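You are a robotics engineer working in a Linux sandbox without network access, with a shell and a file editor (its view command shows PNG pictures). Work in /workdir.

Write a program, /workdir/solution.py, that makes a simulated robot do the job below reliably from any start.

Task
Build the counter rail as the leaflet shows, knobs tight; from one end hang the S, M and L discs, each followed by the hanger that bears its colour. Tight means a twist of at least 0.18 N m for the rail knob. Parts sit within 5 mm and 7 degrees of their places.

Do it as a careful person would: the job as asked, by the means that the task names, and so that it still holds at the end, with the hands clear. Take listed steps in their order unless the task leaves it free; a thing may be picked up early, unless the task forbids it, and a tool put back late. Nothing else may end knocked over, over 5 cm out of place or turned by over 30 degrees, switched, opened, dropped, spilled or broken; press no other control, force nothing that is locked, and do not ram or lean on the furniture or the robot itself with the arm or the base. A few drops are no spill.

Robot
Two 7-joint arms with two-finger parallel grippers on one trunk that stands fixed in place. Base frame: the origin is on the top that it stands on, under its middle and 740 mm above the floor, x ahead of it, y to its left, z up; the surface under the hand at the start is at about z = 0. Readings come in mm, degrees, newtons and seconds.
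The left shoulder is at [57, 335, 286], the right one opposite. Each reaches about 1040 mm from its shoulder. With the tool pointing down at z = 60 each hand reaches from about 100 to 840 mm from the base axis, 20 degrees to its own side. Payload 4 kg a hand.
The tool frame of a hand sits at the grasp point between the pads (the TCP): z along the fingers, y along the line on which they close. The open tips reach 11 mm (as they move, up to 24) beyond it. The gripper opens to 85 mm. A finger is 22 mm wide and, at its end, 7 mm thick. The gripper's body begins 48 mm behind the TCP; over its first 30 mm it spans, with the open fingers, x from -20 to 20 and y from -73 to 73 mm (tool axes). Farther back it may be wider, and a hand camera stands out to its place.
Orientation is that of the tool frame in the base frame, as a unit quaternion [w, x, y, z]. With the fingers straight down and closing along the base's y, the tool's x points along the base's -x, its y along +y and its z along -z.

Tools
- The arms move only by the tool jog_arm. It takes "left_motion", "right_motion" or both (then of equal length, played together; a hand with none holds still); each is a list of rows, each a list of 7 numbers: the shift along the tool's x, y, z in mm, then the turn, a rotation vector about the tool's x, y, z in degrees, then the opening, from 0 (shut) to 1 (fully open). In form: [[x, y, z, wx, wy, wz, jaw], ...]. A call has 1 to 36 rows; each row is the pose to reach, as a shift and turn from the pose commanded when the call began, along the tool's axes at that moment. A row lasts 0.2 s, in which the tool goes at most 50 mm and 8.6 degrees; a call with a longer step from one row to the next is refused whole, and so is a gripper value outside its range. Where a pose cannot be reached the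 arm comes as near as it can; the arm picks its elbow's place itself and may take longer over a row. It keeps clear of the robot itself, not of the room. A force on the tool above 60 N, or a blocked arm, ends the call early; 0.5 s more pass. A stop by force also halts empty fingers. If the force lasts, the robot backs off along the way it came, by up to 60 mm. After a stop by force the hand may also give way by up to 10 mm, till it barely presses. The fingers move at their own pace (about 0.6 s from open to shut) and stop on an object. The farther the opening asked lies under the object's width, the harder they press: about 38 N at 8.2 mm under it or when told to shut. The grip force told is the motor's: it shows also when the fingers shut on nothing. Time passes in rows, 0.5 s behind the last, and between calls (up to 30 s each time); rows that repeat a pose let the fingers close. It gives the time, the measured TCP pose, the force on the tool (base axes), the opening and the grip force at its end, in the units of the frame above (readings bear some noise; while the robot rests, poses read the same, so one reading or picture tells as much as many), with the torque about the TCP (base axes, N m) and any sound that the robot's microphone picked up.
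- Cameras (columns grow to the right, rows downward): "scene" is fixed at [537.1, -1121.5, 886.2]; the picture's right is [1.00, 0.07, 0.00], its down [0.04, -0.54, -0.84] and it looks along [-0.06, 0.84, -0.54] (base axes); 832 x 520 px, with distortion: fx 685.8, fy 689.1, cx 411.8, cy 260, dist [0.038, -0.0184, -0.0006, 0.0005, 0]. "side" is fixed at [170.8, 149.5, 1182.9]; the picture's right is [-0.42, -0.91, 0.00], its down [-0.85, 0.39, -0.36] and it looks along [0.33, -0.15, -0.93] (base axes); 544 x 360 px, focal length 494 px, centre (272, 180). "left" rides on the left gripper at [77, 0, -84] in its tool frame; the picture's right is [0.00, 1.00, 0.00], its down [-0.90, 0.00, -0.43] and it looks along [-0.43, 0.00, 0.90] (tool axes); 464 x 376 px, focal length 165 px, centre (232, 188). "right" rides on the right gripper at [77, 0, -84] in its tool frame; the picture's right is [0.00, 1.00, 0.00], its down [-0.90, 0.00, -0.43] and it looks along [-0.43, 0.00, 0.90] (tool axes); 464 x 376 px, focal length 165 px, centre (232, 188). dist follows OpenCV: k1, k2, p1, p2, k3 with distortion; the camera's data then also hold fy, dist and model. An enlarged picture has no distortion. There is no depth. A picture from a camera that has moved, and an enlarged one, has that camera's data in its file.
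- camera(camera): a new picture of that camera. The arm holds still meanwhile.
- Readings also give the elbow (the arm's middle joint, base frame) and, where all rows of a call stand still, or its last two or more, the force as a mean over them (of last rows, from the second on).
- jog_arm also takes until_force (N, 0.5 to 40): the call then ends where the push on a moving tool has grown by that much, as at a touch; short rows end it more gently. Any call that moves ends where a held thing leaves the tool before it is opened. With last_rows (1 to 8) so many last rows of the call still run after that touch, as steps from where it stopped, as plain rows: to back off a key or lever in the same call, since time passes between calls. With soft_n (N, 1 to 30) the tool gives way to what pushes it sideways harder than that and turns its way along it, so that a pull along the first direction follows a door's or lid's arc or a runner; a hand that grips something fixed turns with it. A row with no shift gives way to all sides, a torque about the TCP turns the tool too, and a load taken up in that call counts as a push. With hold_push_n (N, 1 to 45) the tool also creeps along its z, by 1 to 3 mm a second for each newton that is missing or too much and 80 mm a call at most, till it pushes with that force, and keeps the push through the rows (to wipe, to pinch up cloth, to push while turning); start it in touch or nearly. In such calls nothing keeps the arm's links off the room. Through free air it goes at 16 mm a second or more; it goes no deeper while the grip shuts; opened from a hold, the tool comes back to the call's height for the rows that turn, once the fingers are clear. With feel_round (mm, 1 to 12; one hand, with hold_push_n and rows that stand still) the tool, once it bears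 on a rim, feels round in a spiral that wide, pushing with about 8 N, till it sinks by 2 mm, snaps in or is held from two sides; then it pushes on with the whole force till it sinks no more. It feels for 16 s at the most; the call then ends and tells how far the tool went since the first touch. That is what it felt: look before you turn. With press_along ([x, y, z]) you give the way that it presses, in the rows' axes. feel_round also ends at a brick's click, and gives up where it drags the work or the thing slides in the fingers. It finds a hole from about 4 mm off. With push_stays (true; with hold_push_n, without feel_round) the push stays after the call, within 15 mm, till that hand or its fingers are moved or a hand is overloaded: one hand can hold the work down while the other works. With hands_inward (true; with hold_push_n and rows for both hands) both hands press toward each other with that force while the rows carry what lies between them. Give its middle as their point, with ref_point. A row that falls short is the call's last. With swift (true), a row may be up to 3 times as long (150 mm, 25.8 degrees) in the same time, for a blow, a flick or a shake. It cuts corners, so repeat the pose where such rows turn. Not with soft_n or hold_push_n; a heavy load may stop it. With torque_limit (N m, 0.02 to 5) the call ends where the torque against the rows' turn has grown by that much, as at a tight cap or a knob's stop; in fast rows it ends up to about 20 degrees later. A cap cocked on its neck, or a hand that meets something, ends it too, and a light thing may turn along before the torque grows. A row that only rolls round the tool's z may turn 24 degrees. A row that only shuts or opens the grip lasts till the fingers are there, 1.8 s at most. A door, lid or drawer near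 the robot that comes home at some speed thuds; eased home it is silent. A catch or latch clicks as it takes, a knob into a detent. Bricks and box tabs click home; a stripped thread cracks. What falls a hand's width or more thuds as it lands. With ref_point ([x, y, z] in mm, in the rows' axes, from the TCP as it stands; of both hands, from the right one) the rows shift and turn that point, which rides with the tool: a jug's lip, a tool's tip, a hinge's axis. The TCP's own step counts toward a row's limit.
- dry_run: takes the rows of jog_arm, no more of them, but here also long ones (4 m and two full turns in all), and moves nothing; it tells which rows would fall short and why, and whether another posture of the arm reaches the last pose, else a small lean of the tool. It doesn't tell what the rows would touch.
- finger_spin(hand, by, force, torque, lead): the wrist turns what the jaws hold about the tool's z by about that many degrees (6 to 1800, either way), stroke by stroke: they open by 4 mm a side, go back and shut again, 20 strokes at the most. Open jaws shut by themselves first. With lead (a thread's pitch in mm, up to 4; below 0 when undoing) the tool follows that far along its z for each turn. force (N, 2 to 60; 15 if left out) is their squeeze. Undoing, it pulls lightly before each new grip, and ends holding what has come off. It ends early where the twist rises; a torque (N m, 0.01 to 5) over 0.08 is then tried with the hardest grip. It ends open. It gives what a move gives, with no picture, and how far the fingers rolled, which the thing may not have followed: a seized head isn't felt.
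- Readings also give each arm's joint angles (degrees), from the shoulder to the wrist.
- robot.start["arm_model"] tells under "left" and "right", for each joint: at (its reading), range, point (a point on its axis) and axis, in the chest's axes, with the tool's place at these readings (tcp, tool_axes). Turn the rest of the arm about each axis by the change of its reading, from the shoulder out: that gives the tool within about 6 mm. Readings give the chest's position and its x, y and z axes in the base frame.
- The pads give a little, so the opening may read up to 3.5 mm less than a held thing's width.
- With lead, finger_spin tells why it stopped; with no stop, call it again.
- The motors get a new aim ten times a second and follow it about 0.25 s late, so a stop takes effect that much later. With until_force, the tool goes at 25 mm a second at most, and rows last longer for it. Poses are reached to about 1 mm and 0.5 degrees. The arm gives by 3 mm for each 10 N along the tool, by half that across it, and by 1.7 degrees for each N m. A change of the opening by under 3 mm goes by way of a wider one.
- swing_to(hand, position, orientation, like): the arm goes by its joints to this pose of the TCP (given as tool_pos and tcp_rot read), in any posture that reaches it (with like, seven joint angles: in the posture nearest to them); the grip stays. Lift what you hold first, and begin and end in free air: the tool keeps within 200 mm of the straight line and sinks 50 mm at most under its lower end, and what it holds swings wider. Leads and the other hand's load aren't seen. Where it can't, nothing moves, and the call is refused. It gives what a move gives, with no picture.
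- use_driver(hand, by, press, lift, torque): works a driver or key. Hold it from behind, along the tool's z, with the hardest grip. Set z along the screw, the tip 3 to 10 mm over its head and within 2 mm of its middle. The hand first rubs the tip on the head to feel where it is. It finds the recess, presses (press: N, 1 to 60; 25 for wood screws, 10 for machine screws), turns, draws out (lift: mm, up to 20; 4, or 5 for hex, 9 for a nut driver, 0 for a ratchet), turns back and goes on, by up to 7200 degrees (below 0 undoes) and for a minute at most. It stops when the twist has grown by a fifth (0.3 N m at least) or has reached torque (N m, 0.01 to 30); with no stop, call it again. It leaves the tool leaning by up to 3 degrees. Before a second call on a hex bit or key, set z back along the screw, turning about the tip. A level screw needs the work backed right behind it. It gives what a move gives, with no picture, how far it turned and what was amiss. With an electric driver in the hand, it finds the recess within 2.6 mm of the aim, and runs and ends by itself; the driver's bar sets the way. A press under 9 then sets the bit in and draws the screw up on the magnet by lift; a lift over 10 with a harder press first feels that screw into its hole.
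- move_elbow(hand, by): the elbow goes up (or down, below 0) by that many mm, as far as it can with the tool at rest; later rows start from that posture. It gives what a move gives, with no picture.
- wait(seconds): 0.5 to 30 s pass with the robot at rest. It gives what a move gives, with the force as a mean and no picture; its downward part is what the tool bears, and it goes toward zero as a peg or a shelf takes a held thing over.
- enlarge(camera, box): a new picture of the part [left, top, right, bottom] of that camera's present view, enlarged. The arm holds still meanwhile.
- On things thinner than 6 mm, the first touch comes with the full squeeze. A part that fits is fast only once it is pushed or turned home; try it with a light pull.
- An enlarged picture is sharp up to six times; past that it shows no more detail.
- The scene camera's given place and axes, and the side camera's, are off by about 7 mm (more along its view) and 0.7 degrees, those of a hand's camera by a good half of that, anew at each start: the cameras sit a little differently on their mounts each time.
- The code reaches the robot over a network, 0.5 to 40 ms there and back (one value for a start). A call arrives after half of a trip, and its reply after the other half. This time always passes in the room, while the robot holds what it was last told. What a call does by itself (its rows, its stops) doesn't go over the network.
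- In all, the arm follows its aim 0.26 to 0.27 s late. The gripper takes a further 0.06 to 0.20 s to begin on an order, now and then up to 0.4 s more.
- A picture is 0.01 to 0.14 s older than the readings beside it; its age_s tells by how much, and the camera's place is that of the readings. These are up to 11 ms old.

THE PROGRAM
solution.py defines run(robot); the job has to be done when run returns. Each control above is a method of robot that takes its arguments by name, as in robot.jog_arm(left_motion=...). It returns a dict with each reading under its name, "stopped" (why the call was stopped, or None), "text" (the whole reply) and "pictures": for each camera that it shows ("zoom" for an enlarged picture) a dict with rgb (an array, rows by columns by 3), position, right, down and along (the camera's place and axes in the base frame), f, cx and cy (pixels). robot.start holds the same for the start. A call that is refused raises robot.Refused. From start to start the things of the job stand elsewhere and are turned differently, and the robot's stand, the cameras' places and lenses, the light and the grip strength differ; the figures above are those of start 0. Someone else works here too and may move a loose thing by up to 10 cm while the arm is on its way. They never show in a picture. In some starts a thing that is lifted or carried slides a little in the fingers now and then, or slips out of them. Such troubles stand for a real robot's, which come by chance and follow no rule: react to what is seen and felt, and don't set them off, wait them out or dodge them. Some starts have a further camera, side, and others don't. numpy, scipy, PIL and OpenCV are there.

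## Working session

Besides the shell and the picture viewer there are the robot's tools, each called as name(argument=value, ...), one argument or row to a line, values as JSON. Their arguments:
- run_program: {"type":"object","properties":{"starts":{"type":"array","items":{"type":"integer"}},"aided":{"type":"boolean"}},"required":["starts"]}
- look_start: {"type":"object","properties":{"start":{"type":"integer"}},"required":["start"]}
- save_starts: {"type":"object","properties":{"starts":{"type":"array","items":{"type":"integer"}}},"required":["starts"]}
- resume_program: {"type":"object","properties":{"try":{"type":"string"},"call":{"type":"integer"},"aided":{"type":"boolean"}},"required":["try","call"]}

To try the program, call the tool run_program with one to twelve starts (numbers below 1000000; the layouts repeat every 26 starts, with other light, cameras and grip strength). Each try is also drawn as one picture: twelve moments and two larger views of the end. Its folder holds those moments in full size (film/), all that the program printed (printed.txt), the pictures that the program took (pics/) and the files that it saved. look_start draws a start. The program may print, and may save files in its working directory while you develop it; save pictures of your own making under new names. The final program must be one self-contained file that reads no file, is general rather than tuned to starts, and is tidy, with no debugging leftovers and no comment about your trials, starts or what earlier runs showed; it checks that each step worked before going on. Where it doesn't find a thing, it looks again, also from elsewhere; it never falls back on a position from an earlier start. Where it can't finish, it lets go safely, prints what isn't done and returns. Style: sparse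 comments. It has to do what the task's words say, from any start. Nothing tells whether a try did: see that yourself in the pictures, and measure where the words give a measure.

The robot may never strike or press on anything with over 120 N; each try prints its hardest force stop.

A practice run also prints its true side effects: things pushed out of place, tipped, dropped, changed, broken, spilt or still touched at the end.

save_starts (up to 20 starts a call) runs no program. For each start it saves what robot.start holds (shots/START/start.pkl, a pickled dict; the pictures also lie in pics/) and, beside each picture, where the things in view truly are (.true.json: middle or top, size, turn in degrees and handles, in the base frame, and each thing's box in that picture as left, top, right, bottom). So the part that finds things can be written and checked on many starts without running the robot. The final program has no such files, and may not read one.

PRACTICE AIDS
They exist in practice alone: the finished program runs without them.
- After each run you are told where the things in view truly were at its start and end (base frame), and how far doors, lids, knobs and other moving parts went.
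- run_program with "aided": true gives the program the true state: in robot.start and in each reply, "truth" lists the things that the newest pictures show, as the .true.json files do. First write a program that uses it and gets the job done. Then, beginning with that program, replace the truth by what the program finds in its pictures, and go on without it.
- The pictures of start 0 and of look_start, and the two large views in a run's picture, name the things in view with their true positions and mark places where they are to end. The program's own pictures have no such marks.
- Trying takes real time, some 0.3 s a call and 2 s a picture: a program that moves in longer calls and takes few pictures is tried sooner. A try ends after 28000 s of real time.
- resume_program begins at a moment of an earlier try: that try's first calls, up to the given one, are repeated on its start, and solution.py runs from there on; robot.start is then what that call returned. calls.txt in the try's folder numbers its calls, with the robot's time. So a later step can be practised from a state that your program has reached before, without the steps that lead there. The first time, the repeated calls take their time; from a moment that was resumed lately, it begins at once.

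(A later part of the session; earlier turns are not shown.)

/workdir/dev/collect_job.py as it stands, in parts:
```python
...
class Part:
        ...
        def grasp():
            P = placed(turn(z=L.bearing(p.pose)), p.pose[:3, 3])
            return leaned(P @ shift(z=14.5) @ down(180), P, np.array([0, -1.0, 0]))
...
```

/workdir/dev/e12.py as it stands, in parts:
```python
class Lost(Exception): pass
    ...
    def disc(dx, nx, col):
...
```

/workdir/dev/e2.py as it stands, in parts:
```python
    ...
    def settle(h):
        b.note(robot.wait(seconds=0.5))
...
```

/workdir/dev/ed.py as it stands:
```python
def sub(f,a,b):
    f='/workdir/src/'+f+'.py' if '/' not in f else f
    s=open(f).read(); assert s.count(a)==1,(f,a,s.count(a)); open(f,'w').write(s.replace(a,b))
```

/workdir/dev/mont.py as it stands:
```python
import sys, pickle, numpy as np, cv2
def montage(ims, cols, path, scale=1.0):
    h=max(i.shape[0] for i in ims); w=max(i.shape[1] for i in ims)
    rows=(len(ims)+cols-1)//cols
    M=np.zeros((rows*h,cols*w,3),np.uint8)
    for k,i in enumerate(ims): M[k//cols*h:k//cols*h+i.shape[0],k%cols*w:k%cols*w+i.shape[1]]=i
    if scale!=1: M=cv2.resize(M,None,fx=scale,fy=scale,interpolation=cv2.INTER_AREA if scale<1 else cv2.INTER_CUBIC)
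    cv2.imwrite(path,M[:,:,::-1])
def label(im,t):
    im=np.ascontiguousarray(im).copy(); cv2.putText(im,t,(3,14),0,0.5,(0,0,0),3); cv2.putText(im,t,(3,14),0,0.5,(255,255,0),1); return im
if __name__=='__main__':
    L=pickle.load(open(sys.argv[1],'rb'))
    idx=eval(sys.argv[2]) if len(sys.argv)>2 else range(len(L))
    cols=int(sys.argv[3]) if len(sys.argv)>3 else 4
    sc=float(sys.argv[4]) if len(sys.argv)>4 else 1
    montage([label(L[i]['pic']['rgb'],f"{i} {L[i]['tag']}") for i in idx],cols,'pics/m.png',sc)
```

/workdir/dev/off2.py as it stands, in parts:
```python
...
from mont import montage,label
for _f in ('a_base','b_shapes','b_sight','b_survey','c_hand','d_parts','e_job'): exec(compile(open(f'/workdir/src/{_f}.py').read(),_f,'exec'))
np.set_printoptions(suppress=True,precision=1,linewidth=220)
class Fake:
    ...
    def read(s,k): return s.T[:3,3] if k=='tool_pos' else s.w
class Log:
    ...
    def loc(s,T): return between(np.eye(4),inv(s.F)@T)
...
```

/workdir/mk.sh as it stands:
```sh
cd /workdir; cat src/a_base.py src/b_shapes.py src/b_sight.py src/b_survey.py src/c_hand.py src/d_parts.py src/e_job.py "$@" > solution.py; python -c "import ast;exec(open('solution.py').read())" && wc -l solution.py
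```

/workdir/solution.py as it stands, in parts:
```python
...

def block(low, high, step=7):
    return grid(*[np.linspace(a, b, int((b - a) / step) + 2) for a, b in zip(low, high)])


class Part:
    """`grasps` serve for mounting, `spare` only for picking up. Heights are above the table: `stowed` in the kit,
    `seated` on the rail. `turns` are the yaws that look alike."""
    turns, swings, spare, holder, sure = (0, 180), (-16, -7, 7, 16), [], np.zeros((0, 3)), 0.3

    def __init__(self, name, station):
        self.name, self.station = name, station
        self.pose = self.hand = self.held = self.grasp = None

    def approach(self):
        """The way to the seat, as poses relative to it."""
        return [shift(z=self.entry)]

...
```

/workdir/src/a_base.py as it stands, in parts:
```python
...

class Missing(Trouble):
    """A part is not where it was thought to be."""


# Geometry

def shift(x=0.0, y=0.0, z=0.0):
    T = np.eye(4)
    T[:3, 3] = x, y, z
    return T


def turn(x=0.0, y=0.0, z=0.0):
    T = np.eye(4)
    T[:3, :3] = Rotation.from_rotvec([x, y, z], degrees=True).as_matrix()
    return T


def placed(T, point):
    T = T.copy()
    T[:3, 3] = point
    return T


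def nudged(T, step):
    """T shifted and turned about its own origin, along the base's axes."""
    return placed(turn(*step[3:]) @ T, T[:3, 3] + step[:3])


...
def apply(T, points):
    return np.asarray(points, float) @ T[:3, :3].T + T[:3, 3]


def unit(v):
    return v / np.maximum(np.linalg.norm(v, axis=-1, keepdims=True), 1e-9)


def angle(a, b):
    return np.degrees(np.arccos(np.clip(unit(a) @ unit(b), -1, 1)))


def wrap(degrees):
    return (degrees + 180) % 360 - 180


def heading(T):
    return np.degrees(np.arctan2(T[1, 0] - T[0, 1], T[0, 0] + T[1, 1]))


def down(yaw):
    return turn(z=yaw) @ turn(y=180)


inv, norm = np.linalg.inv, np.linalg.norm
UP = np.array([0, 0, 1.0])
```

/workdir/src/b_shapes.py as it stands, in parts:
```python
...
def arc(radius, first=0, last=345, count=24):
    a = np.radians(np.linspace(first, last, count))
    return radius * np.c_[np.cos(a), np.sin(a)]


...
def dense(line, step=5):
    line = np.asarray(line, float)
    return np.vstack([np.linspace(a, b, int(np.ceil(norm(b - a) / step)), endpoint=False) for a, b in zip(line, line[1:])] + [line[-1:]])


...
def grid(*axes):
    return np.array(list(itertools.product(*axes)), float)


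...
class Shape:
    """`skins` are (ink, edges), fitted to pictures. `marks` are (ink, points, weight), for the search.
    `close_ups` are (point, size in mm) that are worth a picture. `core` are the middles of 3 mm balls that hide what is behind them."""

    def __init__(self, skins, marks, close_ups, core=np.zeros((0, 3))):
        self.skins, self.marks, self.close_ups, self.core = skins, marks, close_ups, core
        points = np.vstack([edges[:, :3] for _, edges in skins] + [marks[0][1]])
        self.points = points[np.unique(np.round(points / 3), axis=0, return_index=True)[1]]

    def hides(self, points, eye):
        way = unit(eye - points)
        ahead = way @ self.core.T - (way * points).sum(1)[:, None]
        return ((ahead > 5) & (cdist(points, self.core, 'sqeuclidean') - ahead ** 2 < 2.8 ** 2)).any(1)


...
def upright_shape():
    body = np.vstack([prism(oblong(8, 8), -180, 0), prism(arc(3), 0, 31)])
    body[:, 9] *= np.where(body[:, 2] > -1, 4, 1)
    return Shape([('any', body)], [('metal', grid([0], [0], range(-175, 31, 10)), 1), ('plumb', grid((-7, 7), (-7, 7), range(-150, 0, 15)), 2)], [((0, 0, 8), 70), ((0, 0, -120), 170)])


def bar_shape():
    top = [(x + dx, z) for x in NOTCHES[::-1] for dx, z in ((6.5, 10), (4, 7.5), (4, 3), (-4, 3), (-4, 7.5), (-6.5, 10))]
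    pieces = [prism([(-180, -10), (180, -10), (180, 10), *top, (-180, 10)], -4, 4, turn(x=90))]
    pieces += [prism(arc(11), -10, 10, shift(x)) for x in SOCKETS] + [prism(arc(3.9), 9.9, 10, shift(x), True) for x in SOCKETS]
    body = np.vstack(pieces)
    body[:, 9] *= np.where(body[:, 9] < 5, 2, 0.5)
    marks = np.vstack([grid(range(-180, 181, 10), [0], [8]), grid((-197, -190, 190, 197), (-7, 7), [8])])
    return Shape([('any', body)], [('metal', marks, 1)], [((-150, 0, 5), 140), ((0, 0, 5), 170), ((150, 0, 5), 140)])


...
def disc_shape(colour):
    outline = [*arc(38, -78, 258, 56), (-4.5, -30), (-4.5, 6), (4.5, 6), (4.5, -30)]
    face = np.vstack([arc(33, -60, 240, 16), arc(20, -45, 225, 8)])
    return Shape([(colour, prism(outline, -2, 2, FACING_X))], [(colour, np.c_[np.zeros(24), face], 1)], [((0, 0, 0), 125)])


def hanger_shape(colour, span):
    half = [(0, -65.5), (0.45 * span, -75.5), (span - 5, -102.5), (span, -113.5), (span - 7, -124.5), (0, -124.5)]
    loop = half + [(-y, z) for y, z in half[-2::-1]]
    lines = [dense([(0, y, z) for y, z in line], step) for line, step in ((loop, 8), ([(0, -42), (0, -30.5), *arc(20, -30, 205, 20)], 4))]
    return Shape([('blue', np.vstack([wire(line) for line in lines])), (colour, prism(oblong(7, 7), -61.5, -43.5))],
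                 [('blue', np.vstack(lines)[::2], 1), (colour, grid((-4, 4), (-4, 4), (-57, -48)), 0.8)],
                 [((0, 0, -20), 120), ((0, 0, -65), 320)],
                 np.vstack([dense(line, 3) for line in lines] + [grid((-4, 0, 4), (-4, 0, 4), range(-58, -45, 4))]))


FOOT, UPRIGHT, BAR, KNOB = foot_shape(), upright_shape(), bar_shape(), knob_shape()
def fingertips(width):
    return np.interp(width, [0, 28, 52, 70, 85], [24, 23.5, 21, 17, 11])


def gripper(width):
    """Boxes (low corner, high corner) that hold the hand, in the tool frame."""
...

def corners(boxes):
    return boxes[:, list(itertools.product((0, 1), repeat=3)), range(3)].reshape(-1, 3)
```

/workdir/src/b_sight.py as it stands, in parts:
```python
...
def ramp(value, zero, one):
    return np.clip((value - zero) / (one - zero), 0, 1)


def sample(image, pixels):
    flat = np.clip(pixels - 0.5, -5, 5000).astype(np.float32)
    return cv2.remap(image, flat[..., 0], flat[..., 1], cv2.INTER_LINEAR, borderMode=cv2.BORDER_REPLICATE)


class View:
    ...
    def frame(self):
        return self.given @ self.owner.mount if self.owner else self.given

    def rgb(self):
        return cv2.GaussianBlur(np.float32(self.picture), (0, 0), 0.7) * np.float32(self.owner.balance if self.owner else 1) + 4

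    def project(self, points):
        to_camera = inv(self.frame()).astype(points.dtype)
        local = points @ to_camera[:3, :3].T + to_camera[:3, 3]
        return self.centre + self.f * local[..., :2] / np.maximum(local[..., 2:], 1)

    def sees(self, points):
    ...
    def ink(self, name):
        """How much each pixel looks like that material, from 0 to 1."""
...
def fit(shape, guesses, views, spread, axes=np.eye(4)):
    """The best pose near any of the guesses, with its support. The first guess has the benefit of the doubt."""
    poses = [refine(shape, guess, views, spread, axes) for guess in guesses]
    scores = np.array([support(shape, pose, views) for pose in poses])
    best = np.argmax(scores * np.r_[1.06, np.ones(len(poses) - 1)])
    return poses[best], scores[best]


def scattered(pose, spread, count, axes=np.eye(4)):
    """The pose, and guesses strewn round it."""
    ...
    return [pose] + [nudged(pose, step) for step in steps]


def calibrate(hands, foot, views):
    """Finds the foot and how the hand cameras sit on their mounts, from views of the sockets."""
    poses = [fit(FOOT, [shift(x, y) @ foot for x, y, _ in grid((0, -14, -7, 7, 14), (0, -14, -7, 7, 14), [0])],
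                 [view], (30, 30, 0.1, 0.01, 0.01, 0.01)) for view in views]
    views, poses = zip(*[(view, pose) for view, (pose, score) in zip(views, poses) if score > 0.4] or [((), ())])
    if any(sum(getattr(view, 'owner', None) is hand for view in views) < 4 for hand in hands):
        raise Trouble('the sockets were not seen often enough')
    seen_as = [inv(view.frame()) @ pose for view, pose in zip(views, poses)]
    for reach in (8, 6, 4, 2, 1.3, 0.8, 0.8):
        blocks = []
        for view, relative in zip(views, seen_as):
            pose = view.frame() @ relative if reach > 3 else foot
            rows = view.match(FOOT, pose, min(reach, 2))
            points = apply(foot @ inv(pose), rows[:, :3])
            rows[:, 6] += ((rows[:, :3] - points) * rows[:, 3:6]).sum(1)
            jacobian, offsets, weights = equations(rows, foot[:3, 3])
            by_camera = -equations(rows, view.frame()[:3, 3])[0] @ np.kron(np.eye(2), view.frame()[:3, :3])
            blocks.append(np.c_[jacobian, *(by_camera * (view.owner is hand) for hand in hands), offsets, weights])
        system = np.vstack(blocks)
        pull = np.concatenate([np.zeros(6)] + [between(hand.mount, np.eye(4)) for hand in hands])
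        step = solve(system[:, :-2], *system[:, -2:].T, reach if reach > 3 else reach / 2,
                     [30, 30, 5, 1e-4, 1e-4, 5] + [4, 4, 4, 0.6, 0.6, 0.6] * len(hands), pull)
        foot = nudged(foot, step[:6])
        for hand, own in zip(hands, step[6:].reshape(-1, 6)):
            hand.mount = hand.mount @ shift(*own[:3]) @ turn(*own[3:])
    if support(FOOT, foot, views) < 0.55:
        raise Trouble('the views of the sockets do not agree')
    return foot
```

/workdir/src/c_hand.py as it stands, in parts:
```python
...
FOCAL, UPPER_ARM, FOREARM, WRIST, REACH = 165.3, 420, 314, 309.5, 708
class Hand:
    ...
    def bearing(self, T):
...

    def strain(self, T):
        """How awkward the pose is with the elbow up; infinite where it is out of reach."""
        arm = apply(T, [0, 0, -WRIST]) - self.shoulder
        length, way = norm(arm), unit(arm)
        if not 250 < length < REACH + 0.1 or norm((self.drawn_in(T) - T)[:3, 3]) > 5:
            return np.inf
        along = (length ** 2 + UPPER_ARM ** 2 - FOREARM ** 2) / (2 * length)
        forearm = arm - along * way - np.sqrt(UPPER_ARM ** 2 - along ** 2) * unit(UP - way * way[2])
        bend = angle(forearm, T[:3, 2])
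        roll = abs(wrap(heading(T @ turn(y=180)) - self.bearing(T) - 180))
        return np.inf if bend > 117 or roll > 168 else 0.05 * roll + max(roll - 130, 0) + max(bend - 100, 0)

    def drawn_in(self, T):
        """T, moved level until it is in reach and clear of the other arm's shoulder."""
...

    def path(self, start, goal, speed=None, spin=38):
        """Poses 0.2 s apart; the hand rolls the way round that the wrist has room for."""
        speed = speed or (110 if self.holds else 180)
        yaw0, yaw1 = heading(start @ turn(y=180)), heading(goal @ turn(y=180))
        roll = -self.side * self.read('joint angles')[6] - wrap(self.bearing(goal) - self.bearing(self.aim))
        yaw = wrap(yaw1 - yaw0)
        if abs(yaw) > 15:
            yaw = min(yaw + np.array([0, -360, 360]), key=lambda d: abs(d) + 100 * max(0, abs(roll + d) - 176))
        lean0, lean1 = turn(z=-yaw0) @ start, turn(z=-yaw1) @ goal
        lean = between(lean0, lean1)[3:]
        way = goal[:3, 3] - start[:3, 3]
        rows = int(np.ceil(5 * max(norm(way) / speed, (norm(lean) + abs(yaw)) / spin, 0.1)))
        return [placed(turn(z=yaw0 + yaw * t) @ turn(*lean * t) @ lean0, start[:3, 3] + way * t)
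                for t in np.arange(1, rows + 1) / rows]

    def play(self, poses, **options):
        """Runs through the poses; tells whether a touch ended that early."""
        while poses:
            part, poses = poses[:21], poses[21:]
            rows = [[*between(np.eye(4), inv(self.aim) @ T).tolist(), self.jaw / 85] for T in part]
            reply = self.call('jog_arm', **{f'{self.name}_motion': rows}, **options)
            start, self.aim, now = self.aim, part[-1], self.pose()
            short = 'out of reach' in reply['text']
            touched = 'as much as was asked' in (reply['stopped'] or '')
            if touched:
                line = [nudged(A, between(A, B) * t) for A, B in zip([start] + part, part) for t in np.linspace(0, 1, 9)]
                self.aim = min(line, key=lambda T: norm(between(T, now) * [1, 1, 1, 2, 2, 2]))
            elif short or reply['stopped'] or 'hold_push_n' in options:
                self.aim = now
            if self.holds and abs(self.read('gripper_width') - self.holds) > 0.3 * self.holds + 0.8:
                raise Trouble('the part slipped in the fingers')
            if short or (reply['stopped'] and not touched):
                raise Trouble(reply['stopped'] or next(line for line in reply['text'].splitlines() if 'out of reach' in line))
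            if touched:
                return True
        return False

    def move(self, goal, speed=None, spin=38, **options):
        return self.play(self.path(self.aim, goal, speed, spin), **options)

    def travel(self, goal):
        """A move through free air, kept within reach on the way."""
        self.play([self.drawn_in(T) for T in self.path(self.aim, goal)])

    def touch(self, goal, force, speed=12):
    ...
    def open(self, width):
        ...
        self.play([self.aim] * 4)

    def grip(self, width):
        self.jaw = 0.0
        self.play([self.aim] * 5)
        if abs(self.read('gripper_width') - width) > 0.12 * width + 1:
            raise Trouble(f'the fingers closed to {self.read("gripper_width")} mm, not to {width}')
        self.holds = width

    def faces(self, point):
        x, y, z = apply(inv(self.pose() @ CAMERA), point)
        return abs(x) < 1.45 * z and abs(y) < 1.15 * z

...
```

View /workdir/pics/m.png

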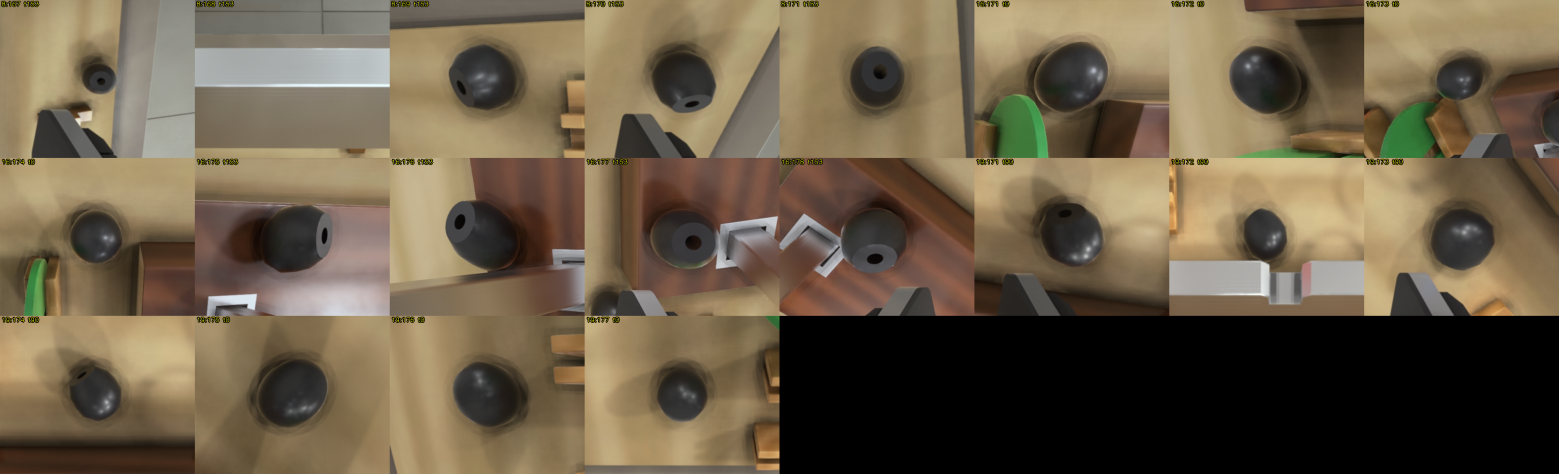

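```bash
cd /workdir && cp -r src src_v1 && python - <<'EOF'
import sys; sys.path.insert(0,'dev')
from ed import sub
sub('a_base','''

class Missing(Trouble):
    """A part is not where it was thought to be."""
''','')
sub('a_base','''def nudged(''','''def at_height(T, z):
    return placed(T, [*T[:2, 3], z])


def aligned(a, b):
    """The least turn that takes the direction a to b."""
    return turn(*Rotation.align_vectors([b], [a])[0].as_rotvec(degrees=True))


def nudged(''')
sub('b_shapes','''    `close_ups` are (point, size in mm) that are worth a picture. `core` are the middles of 3 mm balls that hide what is behind them."""

    def __init__(self, skins, marks, close_ups, core=np.zeros((0, 3))):
        self.skins, self.marks, self.close_ups, self.core = skins, marks, close_ups, core
''','''    `close_ups` are (point, size in mm) that are worth a picture. `twins` are lists of poses that look much the same
    from afar. `core` are the middles of 3 mm balls that hide what is behind them."""

    def __init__(self, skins, marks, close_ups, twins=(), core=np.zeros((0, 3))):
        self.skins, self.marks, self.close_ups, self.twins, self.core = skins, marks, close_ups, twins, core
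''')
sub('b_shapes','''    return Shape([('any', body)], [('metal', grid([0], [0], range(-175, 31, 10)), 1), ('plumb', grid((-7, 7), (-7, 7), range(-150, 0, 15)), 2)], [((0, 0, 8), 70), ((0, 0, -120), 170)])
''','''    ends = [flip @ shift(z=z) for flip in (np.eye(4), shift(z=-165) @ turn(x=180)) for z in (0, -8, 8, -16, 16, -24, 24, -32, 32)]
    return Shape([('any', body)],
                 [('metal', grid([0], [0], range(-175, 31, 10)), 1), ('plumb', grid((-7, 7), (-7, 7), range(-150, 0, 15)), 2)],
                 [((0, 0, 8), 70), ((0, 0, -120), 170)],
                 [[turn(z=a) for a in (0, 30, 60)], ends])
''')
sub('b_shapes','''    return Shape([('any', body)], [('metal', marks, 1)], [((-150, 0, 5), 140), ((0, 0, 5), 170), ((150, 0, 5), 140)])''',
'''    return Shape([('any', body)], [('metal', marks, 1)], [((-150, 0, 5), 140), ((0, 0, 5), 170), ((150, 0, 5), 140)],
                 [[turn(x=a) for a in range(0, 360, 30)], [shift(x) @ turn(x=a) for x in (0, -7, 7, -14, 14) for a in (0, 180)]])''')
sub('b_shapes','''[((0, 0, 0), 125)])''','''[((0, 0, 0), 125)],
                 [[turn(x=a) for a in range(0, 360, 15)]])''')
sub('b_shapes','''                 [((0, 0, -20), 120), ((0, 0, -65), 320)],
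''','''                 [((0, 0, -20), 120), ((0, 0, -65), 320)],
                 [[np.eye(4), turn(z=180)]],
''')
sub('b_shapes','''def corners(boxes):''','''def block(low, high, step=7):
    return grid(*[np.linspace(a, b, int((b - a) / step) + 2) for a, b in zip(low, high)])


@functools.cache
def hand_points(width):
    return np.vstack([block(low, high, max(7, min(high - low) / 4)) for low, high in gripper(width)])


def inside(boxes, points, margin):
    low, high = boxes[:, 0] - margin, boxes[:, 1] + margin
    near = points[((points > low.min(0)) & (points < high.max(0))).all(1), None]
    return ((near > low) & (near < high)).all(2).any()


def corners(boxes):''')
sub('b_sight','''def calibrate(''','''def settle(shape, pose, views, spread):
    """Fits a rough pose, trying its twins and then its surroundings for as long as that helps."""
    for twins in shape.twins:
        pose, _ = fit(shape, [pose @ twin for twin in twins], views, spread)
    for _ in range(3):
        last = pose
        pose, score = fit(shape, scattered(pose, np.array(spread) / 1.5, 6), views, spread)
        if norm(pose[:3, 3] - last[:3, 3]) < 1.5:
            break
    return pose, score


def calibrate(''')
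sub('c_hand','''    def strain(self, T):
        """How awkward the pose is with the elbow up; infinite where it is out of reach."""
        arm = apply(T, [0, 0, -WRIST]) - self.shoulder
        length, way = norm(arm), unit(arm)
        if not 250 < length < REACH + 0.1 or norm((self.drawn_in(T) - T)[:3, 3]) > 5:
            return np.inf
        along = (length ** 2 + UPPER_ARM ** 2 - FOREARM ** 2) / (2 * length)
        forearm = arm - along * way - np.sqrt(UPPER_ARM ** 2 - along ** 2) * unit(UP - way * way[2])
        bend = angle(forearm, T[:3, 2])
        roll = abs(wrap(heading(T @ turn(y=180)) - self.bearing(T) - 180))
        return np.inf if bend > 117 or roll > 168 else 0.05 * roll + max(roll - 130, 0) + max(bend - 100, 0)
''','''    def forearm(self, T):
        """The places of the elbow, if it is up, and of the wrist."""
        wrist = apply(T, [0, 0, -WRIST])
        length, way = norm(wrist - self.shoulder), unit(wrist - self.shoulder)
        along = (length ** 2 + UPPER_ARM ** 2 - FOREARM ** 2) / (2 * length)
        return self.shoulder + along * way + np.sqrt(max(UPPER_ARM ** 2 - along ** 2, 0)) * unit(UP - way * way[2]), wrist

    def wrist_angles(self, T):
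        """The twist of the forearm, the bend of the wrist and the roll of the hand."""
        elbow, wrist = self.forearm(T)
        x, y, z = unit(wrist - elbow) @ T[:3, :3]
        twist = angle(np.cross(UP, wrist - self.shoulder), np.cross(wrist - elbow, T[:3, 2]))
        return twist, np.degrees(np.arccos(z)), np.degrees(np.arctan2(y, x))

    def strain(self, T):
        """How awkward the pose is; infinite where it is out of reach."""
        if not 250 < norm(apply(T, [0, 0, -WRIST]) - self.shoulder) < REACH + 0.1 or norm((self.drawn_in(T) - T)[:3, 3]) > 5:
            return np.inf
        twist, bend, roll = np.abs(self.wrist_angles(T))
        if twist > 125 or not 20 < bend < 117 or roll > 168:
            return np.inf
        return 0.05 * roll + max(roll - 130, 0) + max(bend - 100, 40 - bend, 0) + max(twist - 80, 0) / 2
''')
sub('c_hand','''    def path(self, start, goal, speed=None, spin=38):
        """Poses 0.2 s apart; the hand rolls the way round that the wrist has room for."""
        speed = speed or (110 if self.holds else 180)
        yaw0, yaw1 = heading(start @ turn(y=180)), heading(goal @ turn(y=180))
        roll = -self.side * self.read('joint angles')[6] - wrap(self.bearing(goal) - self.bearing(self.aim))
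        yaw = wrap(yaw1 - yaw0)
        if abs(yaw) > 15:
            yaw = min(yaw + np.array([0, -360, 360]), key=lambda d: abs(d) + 100 * max(0, abs(roll + d) - 176))
''','''    def path(self, start, goal, speed, spin, unwind=False):
        """Poses 0.2 s apart. With `unwind` the hand rolls the way round that the wrist has room for."""
        yaw0, yaw1 = heading(start @ turn(y=180)), heading(goal @ turn(y=180))
        yaw = wrap(yaw1 - yaw0)
        if unwind:
            yaws = yaw + np.array([0, -360, 360])
            roll = -self.side * self.read('joint angles')[6] if start is self.aim else self.wrist_angles(start)[2]
            rolls = roll + yaws - wrap(self.bearing(goal) - self.bearing(start))
            rolls += wrap(self.wrist_angles(goal)[2] - rolls)
            yaw = yaws[np.argmin(abs(yaws) + 100 * np.maximum(abs(rolls) - 176, 0))]
''')
sub('c_hand','''    def move(self, goal, speed=None, spin=38, **options):
        return self.play(self.path(self.aim, goal, speed, spin), **options)

    def travel(self, goal):
        """A move through free air, kept within reach on the way."""
        self.play([self.drawn_in(T) for T in self.path(self.aim, goal)])
''','''    def move(self, goal, speed=60, spin=38, **options):
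        return self.play(self.path(self.aim, goal, speed, spin), **options)

    def way(self, start, goal):
        """The poses of a move through free air, kept within reach."""
        return [self.drawn_in(T) for T in self.path(start, goal, 110 if self.holds else 180, 38, True)]

    def travel(self, goal):
        self.play(self.way(self.aim, goal))
''')
sub('c_hand','''    def faces(self, point):''','''    def width(self):
        return float(self.read('gripper_width'))

    def faces(self, point):''')
s=open('src/c_hand.py').read().replace("abs(self.read('gripper_width') - ","abs(self.width() - ").replace('{self.read("gripper_width")}','{self.width()}')
open('src/c_hand.py','w').write(s)
EOF
cat > src/d_parts.py <<'EOF'


# Parts

Grasp = collections.namedtuple('Grasp', 'tool width gap cost')


def pinches(frame, width, room, depths, leans=(0,), cost=0):
    """Grasps that close along the frame's y and come in along its z, leaned about y. The tips pass its origin by one of
    the `depths`, the first for choice."""
    return [Grasp(frame @ turn(y=lean) @ turn(z=flip) @ shift(z=depth - fingertips(width)), width, min(width + room, 85),
                  cost + abs(lean) + 3 * (depths[0] - depth))
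            for depth in depths for lean in leans for flip in (0, 180)]


def agree(first, second):
    """Whether two hands can come to and leave one part with these grasps."""
    if angle(first.tool[:3, 2], second.tool[:3, 2]) < 55:
        return False
    for mover, holder in ((first, second), (second, first)):
        points = apply(inv(mover.tool) @ holder.tool, hand_points(round(holder.width)))
        if any(inside(gripper(mover.gap), points + back * UP, 9) for back in (0, 20, 45)):
            return False
    return True


class Part:
    """`grasps` serve for mounting, `spare` only for picking up and handing over. Heights are above the table: `stowed`
    in the kit, `seated` on the rail. `turns` are the yaws that look alike. `sure` is the support that proves a pose."""
    turns, swings, holder, sure = (0, 180), (-16, -7, 7, 16), np.zeros((0, 3)), 0.3

    def __init__(self, name, station):
        self.name, self.station = name, station
        self.pose = self.hand = self.held = self.grasp = None
        self.failed = []
        self.grasps, self.spare = ([grasp._replace(tool=turn(z=yaw) @ grasp.tool) for grasp in grasps for yaw in self.turns]
                                   for grasps in (self.grasps, self.spare))

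    def approach(self):
        """The way to the seat, as poses relative to it."""
        return [shift(z=self.entry)]

    def admits(self, grasp):
        points = apply(inv(grasp.tool), self.shape.points)
        return not any(inside(gripper(grasp.gap), points + back * UP, 0) for back in (0, 20, 45))


class Upright(Part):
    shape, turns, sure = UPRIGHT, (0, 90, 180, 270), 0.45
    stowed, seated, lift, entry, push, play = 191, 195, 40, 38, 10, 3
    holder = block((-18, -18, -180), (18, 18, -155))
    grasps = (pinches(shift(z=-15) @ down(0), 16, 26, [14.5]) + pinches(shift(z=-30) @ down(0), 16, 20, [8], (15, 30), 10)
              + sum((pinches(shift(z=z) @ down(0), 16, 20, (12, -1, -3), (45, 55), 10 + abs(z + 85) / 3) for z in (-85, -50)), []))
    spare = sum((pinches(shift(z=z) @ turn(y=90), 16, 20, (12, 6.5, 3), (0, -20, 20), abs(z + 88)) for z in (-30, -65, -88, -115, -145)), [])


class Bar(Part):
    shape, sure = BAR, 0.45
    stowed, seated, lift, entry, push, play = 29, 205, 36, 38, 4, 3
    holder = np.vstack([block((x - 7, -24, -18), (x + 7, 24, -4)) for x in (-97, 97)])
    grasps = sum((pinches(shift(x) @ down(0), 8, 26, (14, 9, 5), (0, -20, 20), x) for x in (0, -30, 30)), [])
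    spare = sum((pinches(shift(x) @ turn(x=roll), width, 20, (14, 9, 5), (0, -20, 20), abs(x))
                 for x in (0, -30, 30, -55, 55) for roll, width in ((0, 8), (90, 20), (180, 8))), [])


class Knob(Part):
    shape, turns, swings = KNOB, range(0, 360, 20), ()
    stowed, seated, lift, entry, push, play = 25, 229, 30, 19, 4, 8.5
    grasps = pinches(down(0), 27.6, 20, [9])
    spare = sum((pinches(turn(y=lean) @ down(0), 27.6, 20, [8 if lean < 45 else 3], cost=lean ** 2 / 100) for lean in range(8, 160, 8)), [])


class Disc(Part):
    stowed, seated, lift, entry, push, play = 48, 202, 50, 60, 4, 8
    holder = block((-10, -26, -37), (10, 26, -15))
    grasps = sum((pinches(turn(x=a) @ shift(z=23) @ down(90), 4, 17, (13.5, 2), cost=a) for a in (0, 6, 12, 20, 30, 40, 55)), [])
    spare = (sum((pinches(turn(x=a) @ shift(z=23) @ down(90), 4, 17, (13.5, 2)) for a in range(70, 146, 15)), [])
             + sum((pinches(turn(x=a) @ turn(y=90), 76, 9, (6, 2.2, 1.2, 0.2), cost=20 + abs(a) / 3) for a in range(-60, 61, 15)), []))

    def __init__(self, colour):
        super().__init__(f'{colour} disc', None)
        self.colour, self.shape = colour, disc_shape(colour)


class Hanger(Part):
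    turns, sure = (0,), 0.47
    stowed, seated, lift, entry, push, play = 138.5, 191.5, 70, 13.5, 3, 3
    holder = np.vstack([block((-11, y - 8, -127), (11, y + 8, -75)) for y in (-80, 80)])
    grasps = pinches(shift(0, 22.6, 7) @ turn(x=-26) @ down(90), 6, 15, [13.5], (0, -15, 15))

    def __init__(self, colour, span, station):
        self.shape = hanger_shape(colour, span)
        self.spare = sum((pinches(shift(z=-51) @ turn(z=yaw) @ turn(y=90), 14, 18, (10, 6, 4), (0, -20, 20)) for yaw in (0, 90, 180, 270)), [])
        outline = np.array([(0, y, z) for y, z in hanger_outline(span)])
        for a, b in (outline[[0, 1]], outline[[1, 2]], outline[[4, 5]], outline[[4, 4]] * [[1, -1, 1], [1, 1, 1]]):
            wire_frame = shift(*(a + b) / 2) @ aligned([0, 1, 0], b - a) @ turn(z=90)
            for side, roll in itertools.product((0, 180), range(0, 360, 45)):
                self.spare += pinches(turn(z=side) @ wire_frame @ turn(x=roll), 6, 16, (10, 2.5, 1), cost=10 + abs(a + b)[1] / 4)
        super().__init__(f'{colour} hanger', station)

    def approach(self):
        """The hanger's arm dives under the bar, then the hook swings over it."""
        way = ((45, 208, 0), (90, 203, 20), (92, 170, 35), (52, 126, 38), (19, 82, 35), (3.8, 54.5, 30), (-1, 32.3, 25), (0, 17.5, 12), (0, self.entry, 0))
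        return [shift(0, y, z) @ turn(x=tilt) for y, z, tilt in way]


LETTERS = {'S': [(6.5, 28), (0, 31), (-7.5, 26), (-4, 22.5), (4, 21), (7.5, 17), (0, 12), (-7.5, 15)],
           'M': [(-8, 12), (-8, 31), (0, 18.5), (8, 31), (8, 12)], 'L': [(-6.5, 31), (-6.5, 12.3), (8, 12.3)]}


def letter_merits(disc, views):
    """For each letter, how much its strokes stand out from the disc's colour."""
    merits = dict.fromkeys(LETTERS, 0)
    for view in views:
        eye = unit(apply(inv(disc.pose), view.frame()[:3, 3]))
        for letter, strokes in LETTERS.items():
            points = [apply(disc.pose, np.c_[np.full(len(p), 2), p] * [np.sign(eye[0]), np.sign(eye[0]), 1])
                      for p in (grid(range(-12, 13, 2), range(12, 34, 2)), dense(strokes, 1))]
            if view.sees(points[0]).all():
                face, stroke = (sample(view.ink(disc.colour), view.project(p[None])).mean() for p in points)
                merits[letter] += abs(eye[0]) * face * (face - stroke)
    return merits


def knob_turned(pose, views):
    """The knob's pose with its underside where a dark hole shows in a paler ring; upright if there is none."""
    ways = unit(np.random.default_rng(0).normal(size=(5000, 3)))
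    across, middles, merits = unit(np.cross(ways, UP)), pose[:3, 3] + 13.8 * ways, 0
    circles = arc(1, 0, 315, 8) @ np.stack([across, np.cross(ways, across)], 1)
    for view in views:
        hole, ring = (sample(np.log(view.rgb().sum(2)), view.project(middles[:, None] + radius * circles)) for radius in (1.5, 5.8))
        facing = ramp(ways @ unit(view.frame()[:3, 3] - pose[:3, 3]), 0.1, 0.3) * view.sees(middles)
        merits = merits + facing * np.clip(ring.min(1) - hole.max(1), 0, 0.3)
    note('hole', None, float(np.max(merits)))
    way = ways[merits > 0.7 * np.max(merits)].mean(0) if np.max(merits) > 0.08 else -UP
    return placed(aligned(-UP, way), pose[:3, 3])


# Room

BOARD, FOOT_TOP = 11, 41
FOOT_BLOCK = block((-220, -55, FOOT_TOP - 14), (220, 55, FOOT_TOP), 14)
LEAFLET = np.array([(x, 140 + z / 2, z) for x, z in grid(range(-290, 291, 20), range(0, 271, 15))])


class Room:
    """What a hand, its forearm and its load have to keep clear of."""

    def __init__(self, hand, foot, points):
        self.hand, self.to_foot, self.points, self.tree = hand, inv(foot), points, cKDTree(points)

    def ground(self, points):
        x, y, _ = apply(self.to_foot, points).T
        return np.where((abs(x) < 220) & (abs(y) < 55), FOOT_TOP, BOARD * ((abs(x) < 420) & (abs(y + 20) < 160))) - self.to_foot[2, 3]

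    def near(self, points, margin):
        return margin > 0 and np.isfinite(self.tree.query(points, distance_upper_bound=margin)[0]).any()

    def free(self, tool, jaw, margin, load=np.zeros((0, 3))):
        boxes = gripper(jaw)
        outline = apply(tool, np.vstack([corners(boxes), load]))
        return not ((outline[:, 2] - self.ground(outline)).min() < margin or self.near(apply(tool, load), margin)
                    or inside(boxes, apply(inv(tool), self.points), margin) or self.near(np.linspace(*self.hand.forearm(tool), 8), 55))
EOF
python - <<'EOF'
import sys; sys.path.insert(0,'/workdir/dev')
from ed import sub
sub('b_shapes','''def hanger_shape(colour, span):
    half = [(0, -65.5), (0.45 * span, -75.5), (span - 5, -102.5), (span, -113.5), (span - 7, -124.5), (0, -124.5)]
''','''def hanger_outline(span):
    return [(0, -65.5), (0.45 * span, -75.5), (span - 5, -102.5), (span, -113.5), (span - 7, -124.5), (0, -124.5)]


def hanger_shape(colour, span):
    half = hanger_outline(span)
''')
sub('d_parts',"(0, -20, 20), x) for x in (0, -30, 30)), [])","(0, -20, 20), abs(x)) for x in (0, -30, 30)), [])")
EOF
cat > /tmp/t.py <<'EOF'
exec(open('/workdir/dev/off2.py').read())
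def note(*a): print('  ',*a)
for run in (8,16,18,19):
    G=Log(f'025_start{run}')
    for w,n,r,k in G.notes:
        if w=='inspect' and 'knob' in r[0] and r[4]>r[3]:
            views=[G[i] for i in range(r[3],r[4]) if (run,i)!=(8,168)]
            pose,score=settle(KNOB,G.F@shift(*r[1]+[3,-2,2]),views,(6,6,6,0.1,0.1,0.1))
            p2=knob_turned(pose,views); p3,s3=fit(KNOB,[p2],views,(2,2,2,3,3,3)); p4=knob_turned(p3,views)
            print(run,r[1],r[2],G.loc(pose)[:3],round(score,2),'tilt',angle(p2[:3,2],UP).round(),angle(p3[:3,2],UP).round(),angle(p4[:3,2],UP).round(),G.loc(p3)[:3],round(s3,2))
EOF
python /tmp/t.py
```

```text
   hole None 0.30000001192092896
   hole None 0.6000000238418579
8 [ 145.3 -155.8   25. ] 153 [ 146.7 -155.6   26.3] 0.51 tilt 155.0 155.0 152.0 [ 145.8 -156.1   25.2] 0.68
   hole None 0.30000001192092896
   hole None 0.6000000238418579
8 [ 313.6 -133.1   25. ] 153 [ 312.3 -133.3   27. ] 0.54 tilt 155.0 155.0 154.0 [ 313.3 -133.    25.7] 0.71
   hole None 0.21256208419799805
   hole None 0.19661235809326172
16 [244.1 -64.3  24.2] 0 [245.  -64.4  25.4] 0.67 tilt 149.0 149.0 108.0 [244.6 -65.   23.7] 0.49
   hole None 0.9000000357627869
   hole None 1.2000000476837158
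16 [170.5 -40.3  54.2] 153 [170.4 -39.7  56.7] 0.35 tilt 154.0 154.0 154.0 [170.9 -39.7  55.6] 0.52
   hole None 0.6000000238418579
   hole None 0.6000000238418579
19 [ 31.6 -97.   24.9] 90 [ 32.2 -97.3  25.6] 0.42 tilt 87.0 87.0 87.0 [ 32.1 -97.2  24.8] 0.63
   hole None 0.07633352279663086
   hole None 0.07543373107910156
19 [342.7 -89.8  24.9] 0 [343.1 -90.1  25.5] 0.62 tilt 0.0 1.0 0.0 [343.1 -90.   25.5] 0.62
```

```bash
cd /workdir && python - <<'EOF'
import sys; sys.path.insert(0,'/workdir/dev')
from ed import sub
s=open('src/d_parts.py').read()
a=s.index('def knob_turned'); b=s.index('# Room')
s=s[:a]+'''def knob_poses(pose, views):
    """The knob standing upright, and with its underside where a dark hole shows best in an even, paler ring."""
    ways = unit(np.random.default_rng(0).normal(size=(5000, 3)))
    across, middles, merits = unit(np.cross(ways, UP)), pose[:3, 3] + 13.8 * ways, np.zeros(len(ways))
    circles = arc(1, 0, 315, 8) @ np.stack([across, np.cross(ways, across)], 1)
    for view in views:
        hole, ring = (sample(np.log(view.rgb().sum(2)), view.project(middles[:, None] + radius * circles)) for radius in (1.5, 5.8))
        facing = ramp(ways @ unit(view.frame()[:3, 3] - pose[:3, 3]), 0.1, 0.3) * view.sees(middles)
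        merits += facing * np.clip(ring.min(1) - hole.max(1) - np.ptp(ring, axis=1) / 2, 0, 0.3)
    undersides = [-UP] + [ways[merits > 0.7 * merits.max()].mean(0) for _ in range(merits.max() > 0.03)]
    return [placed(aligned(-UP, way), pose[:3, 3]) for way in undersides]


'''+s[b:]
s=s.replace("    undersides = [-UP] + [ways[merits > 0.7 * merits.max()].mean(0) for _ in range(merits.max() > 0.03)]","    undersides = [-UP, ways[merits > 0.7 * merits.max()].mean(0)] if merits.max() > 0.03 else [-UP]")
open('src/d_parts.py','w').write(s)
EOF
cat > /tmp/t.py <<'EOF'
exec(open('/workdir/dev/off2.py').read())
for run in (8,16,18,19):
    G=Log(f'025_start{run}')
    for w,n,r,k in G.notes:
        if w=='inspect' and 'knob' in r[0] and r[4]>r[3]:
            views=[G[i] for i in range(r[3],r[4]) if (run,i)!=(8,168)]
            pose,score=settle(KNOB,G.F@shift(*r[1]+[3,-2,2]),views,(6,6,6,0.1,0.1,0.1)); out=[]
            for _ in range(3):
                c=knob_poses(pose,views); pose,score=fit(KNOB,c,views,(3,3,3,2,2,2)); out.append((len(c),int(angle(pose[:3,2],UP)),round(float(score),2)))
            print(run,r[1],r[2],G.loc(pose)[:3],out)
EOF
python /tmp/t.py
```

```text
8 [ 145.3 -155.8   25. ] 153 [ 145.7 -156.2   25.3] [(2, 153, 0.68), (2, 152, 0.68), (2, 152, 0.68)]
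8 [ 313.6 -133.1   25. ] 153 [ 313.3 -133.    25.7] [(2, 154, 0.71), (2, 153, 0.71), (2, 153, 0.71)]
16 [244.1 -64.3  24.2] 0 [245.  -64.4  25.3] [(1, 0, 0.66), (1, 0, 0.66), (1, 0, 0.66)]
16 [170.5 -40.3  54.2] 153 [170.9 -39.7  55.6] [(2, 153, 0.53), (2, 153, 0.52), (2, 153, 0.52)]
19 [ 31.6 -97.   24.9] 90 [ 32.1 -97.2  24.7] [(2, 86, 0.64), (2, 87, 0.64), (2, 87, 0.64)]
19 [342.7 -89.8  24.9] 0 [343.1 -90.1  25.5] [(1, 0, 0.62), (1, 0, 0.62), (1, 0, 0.62)]
```

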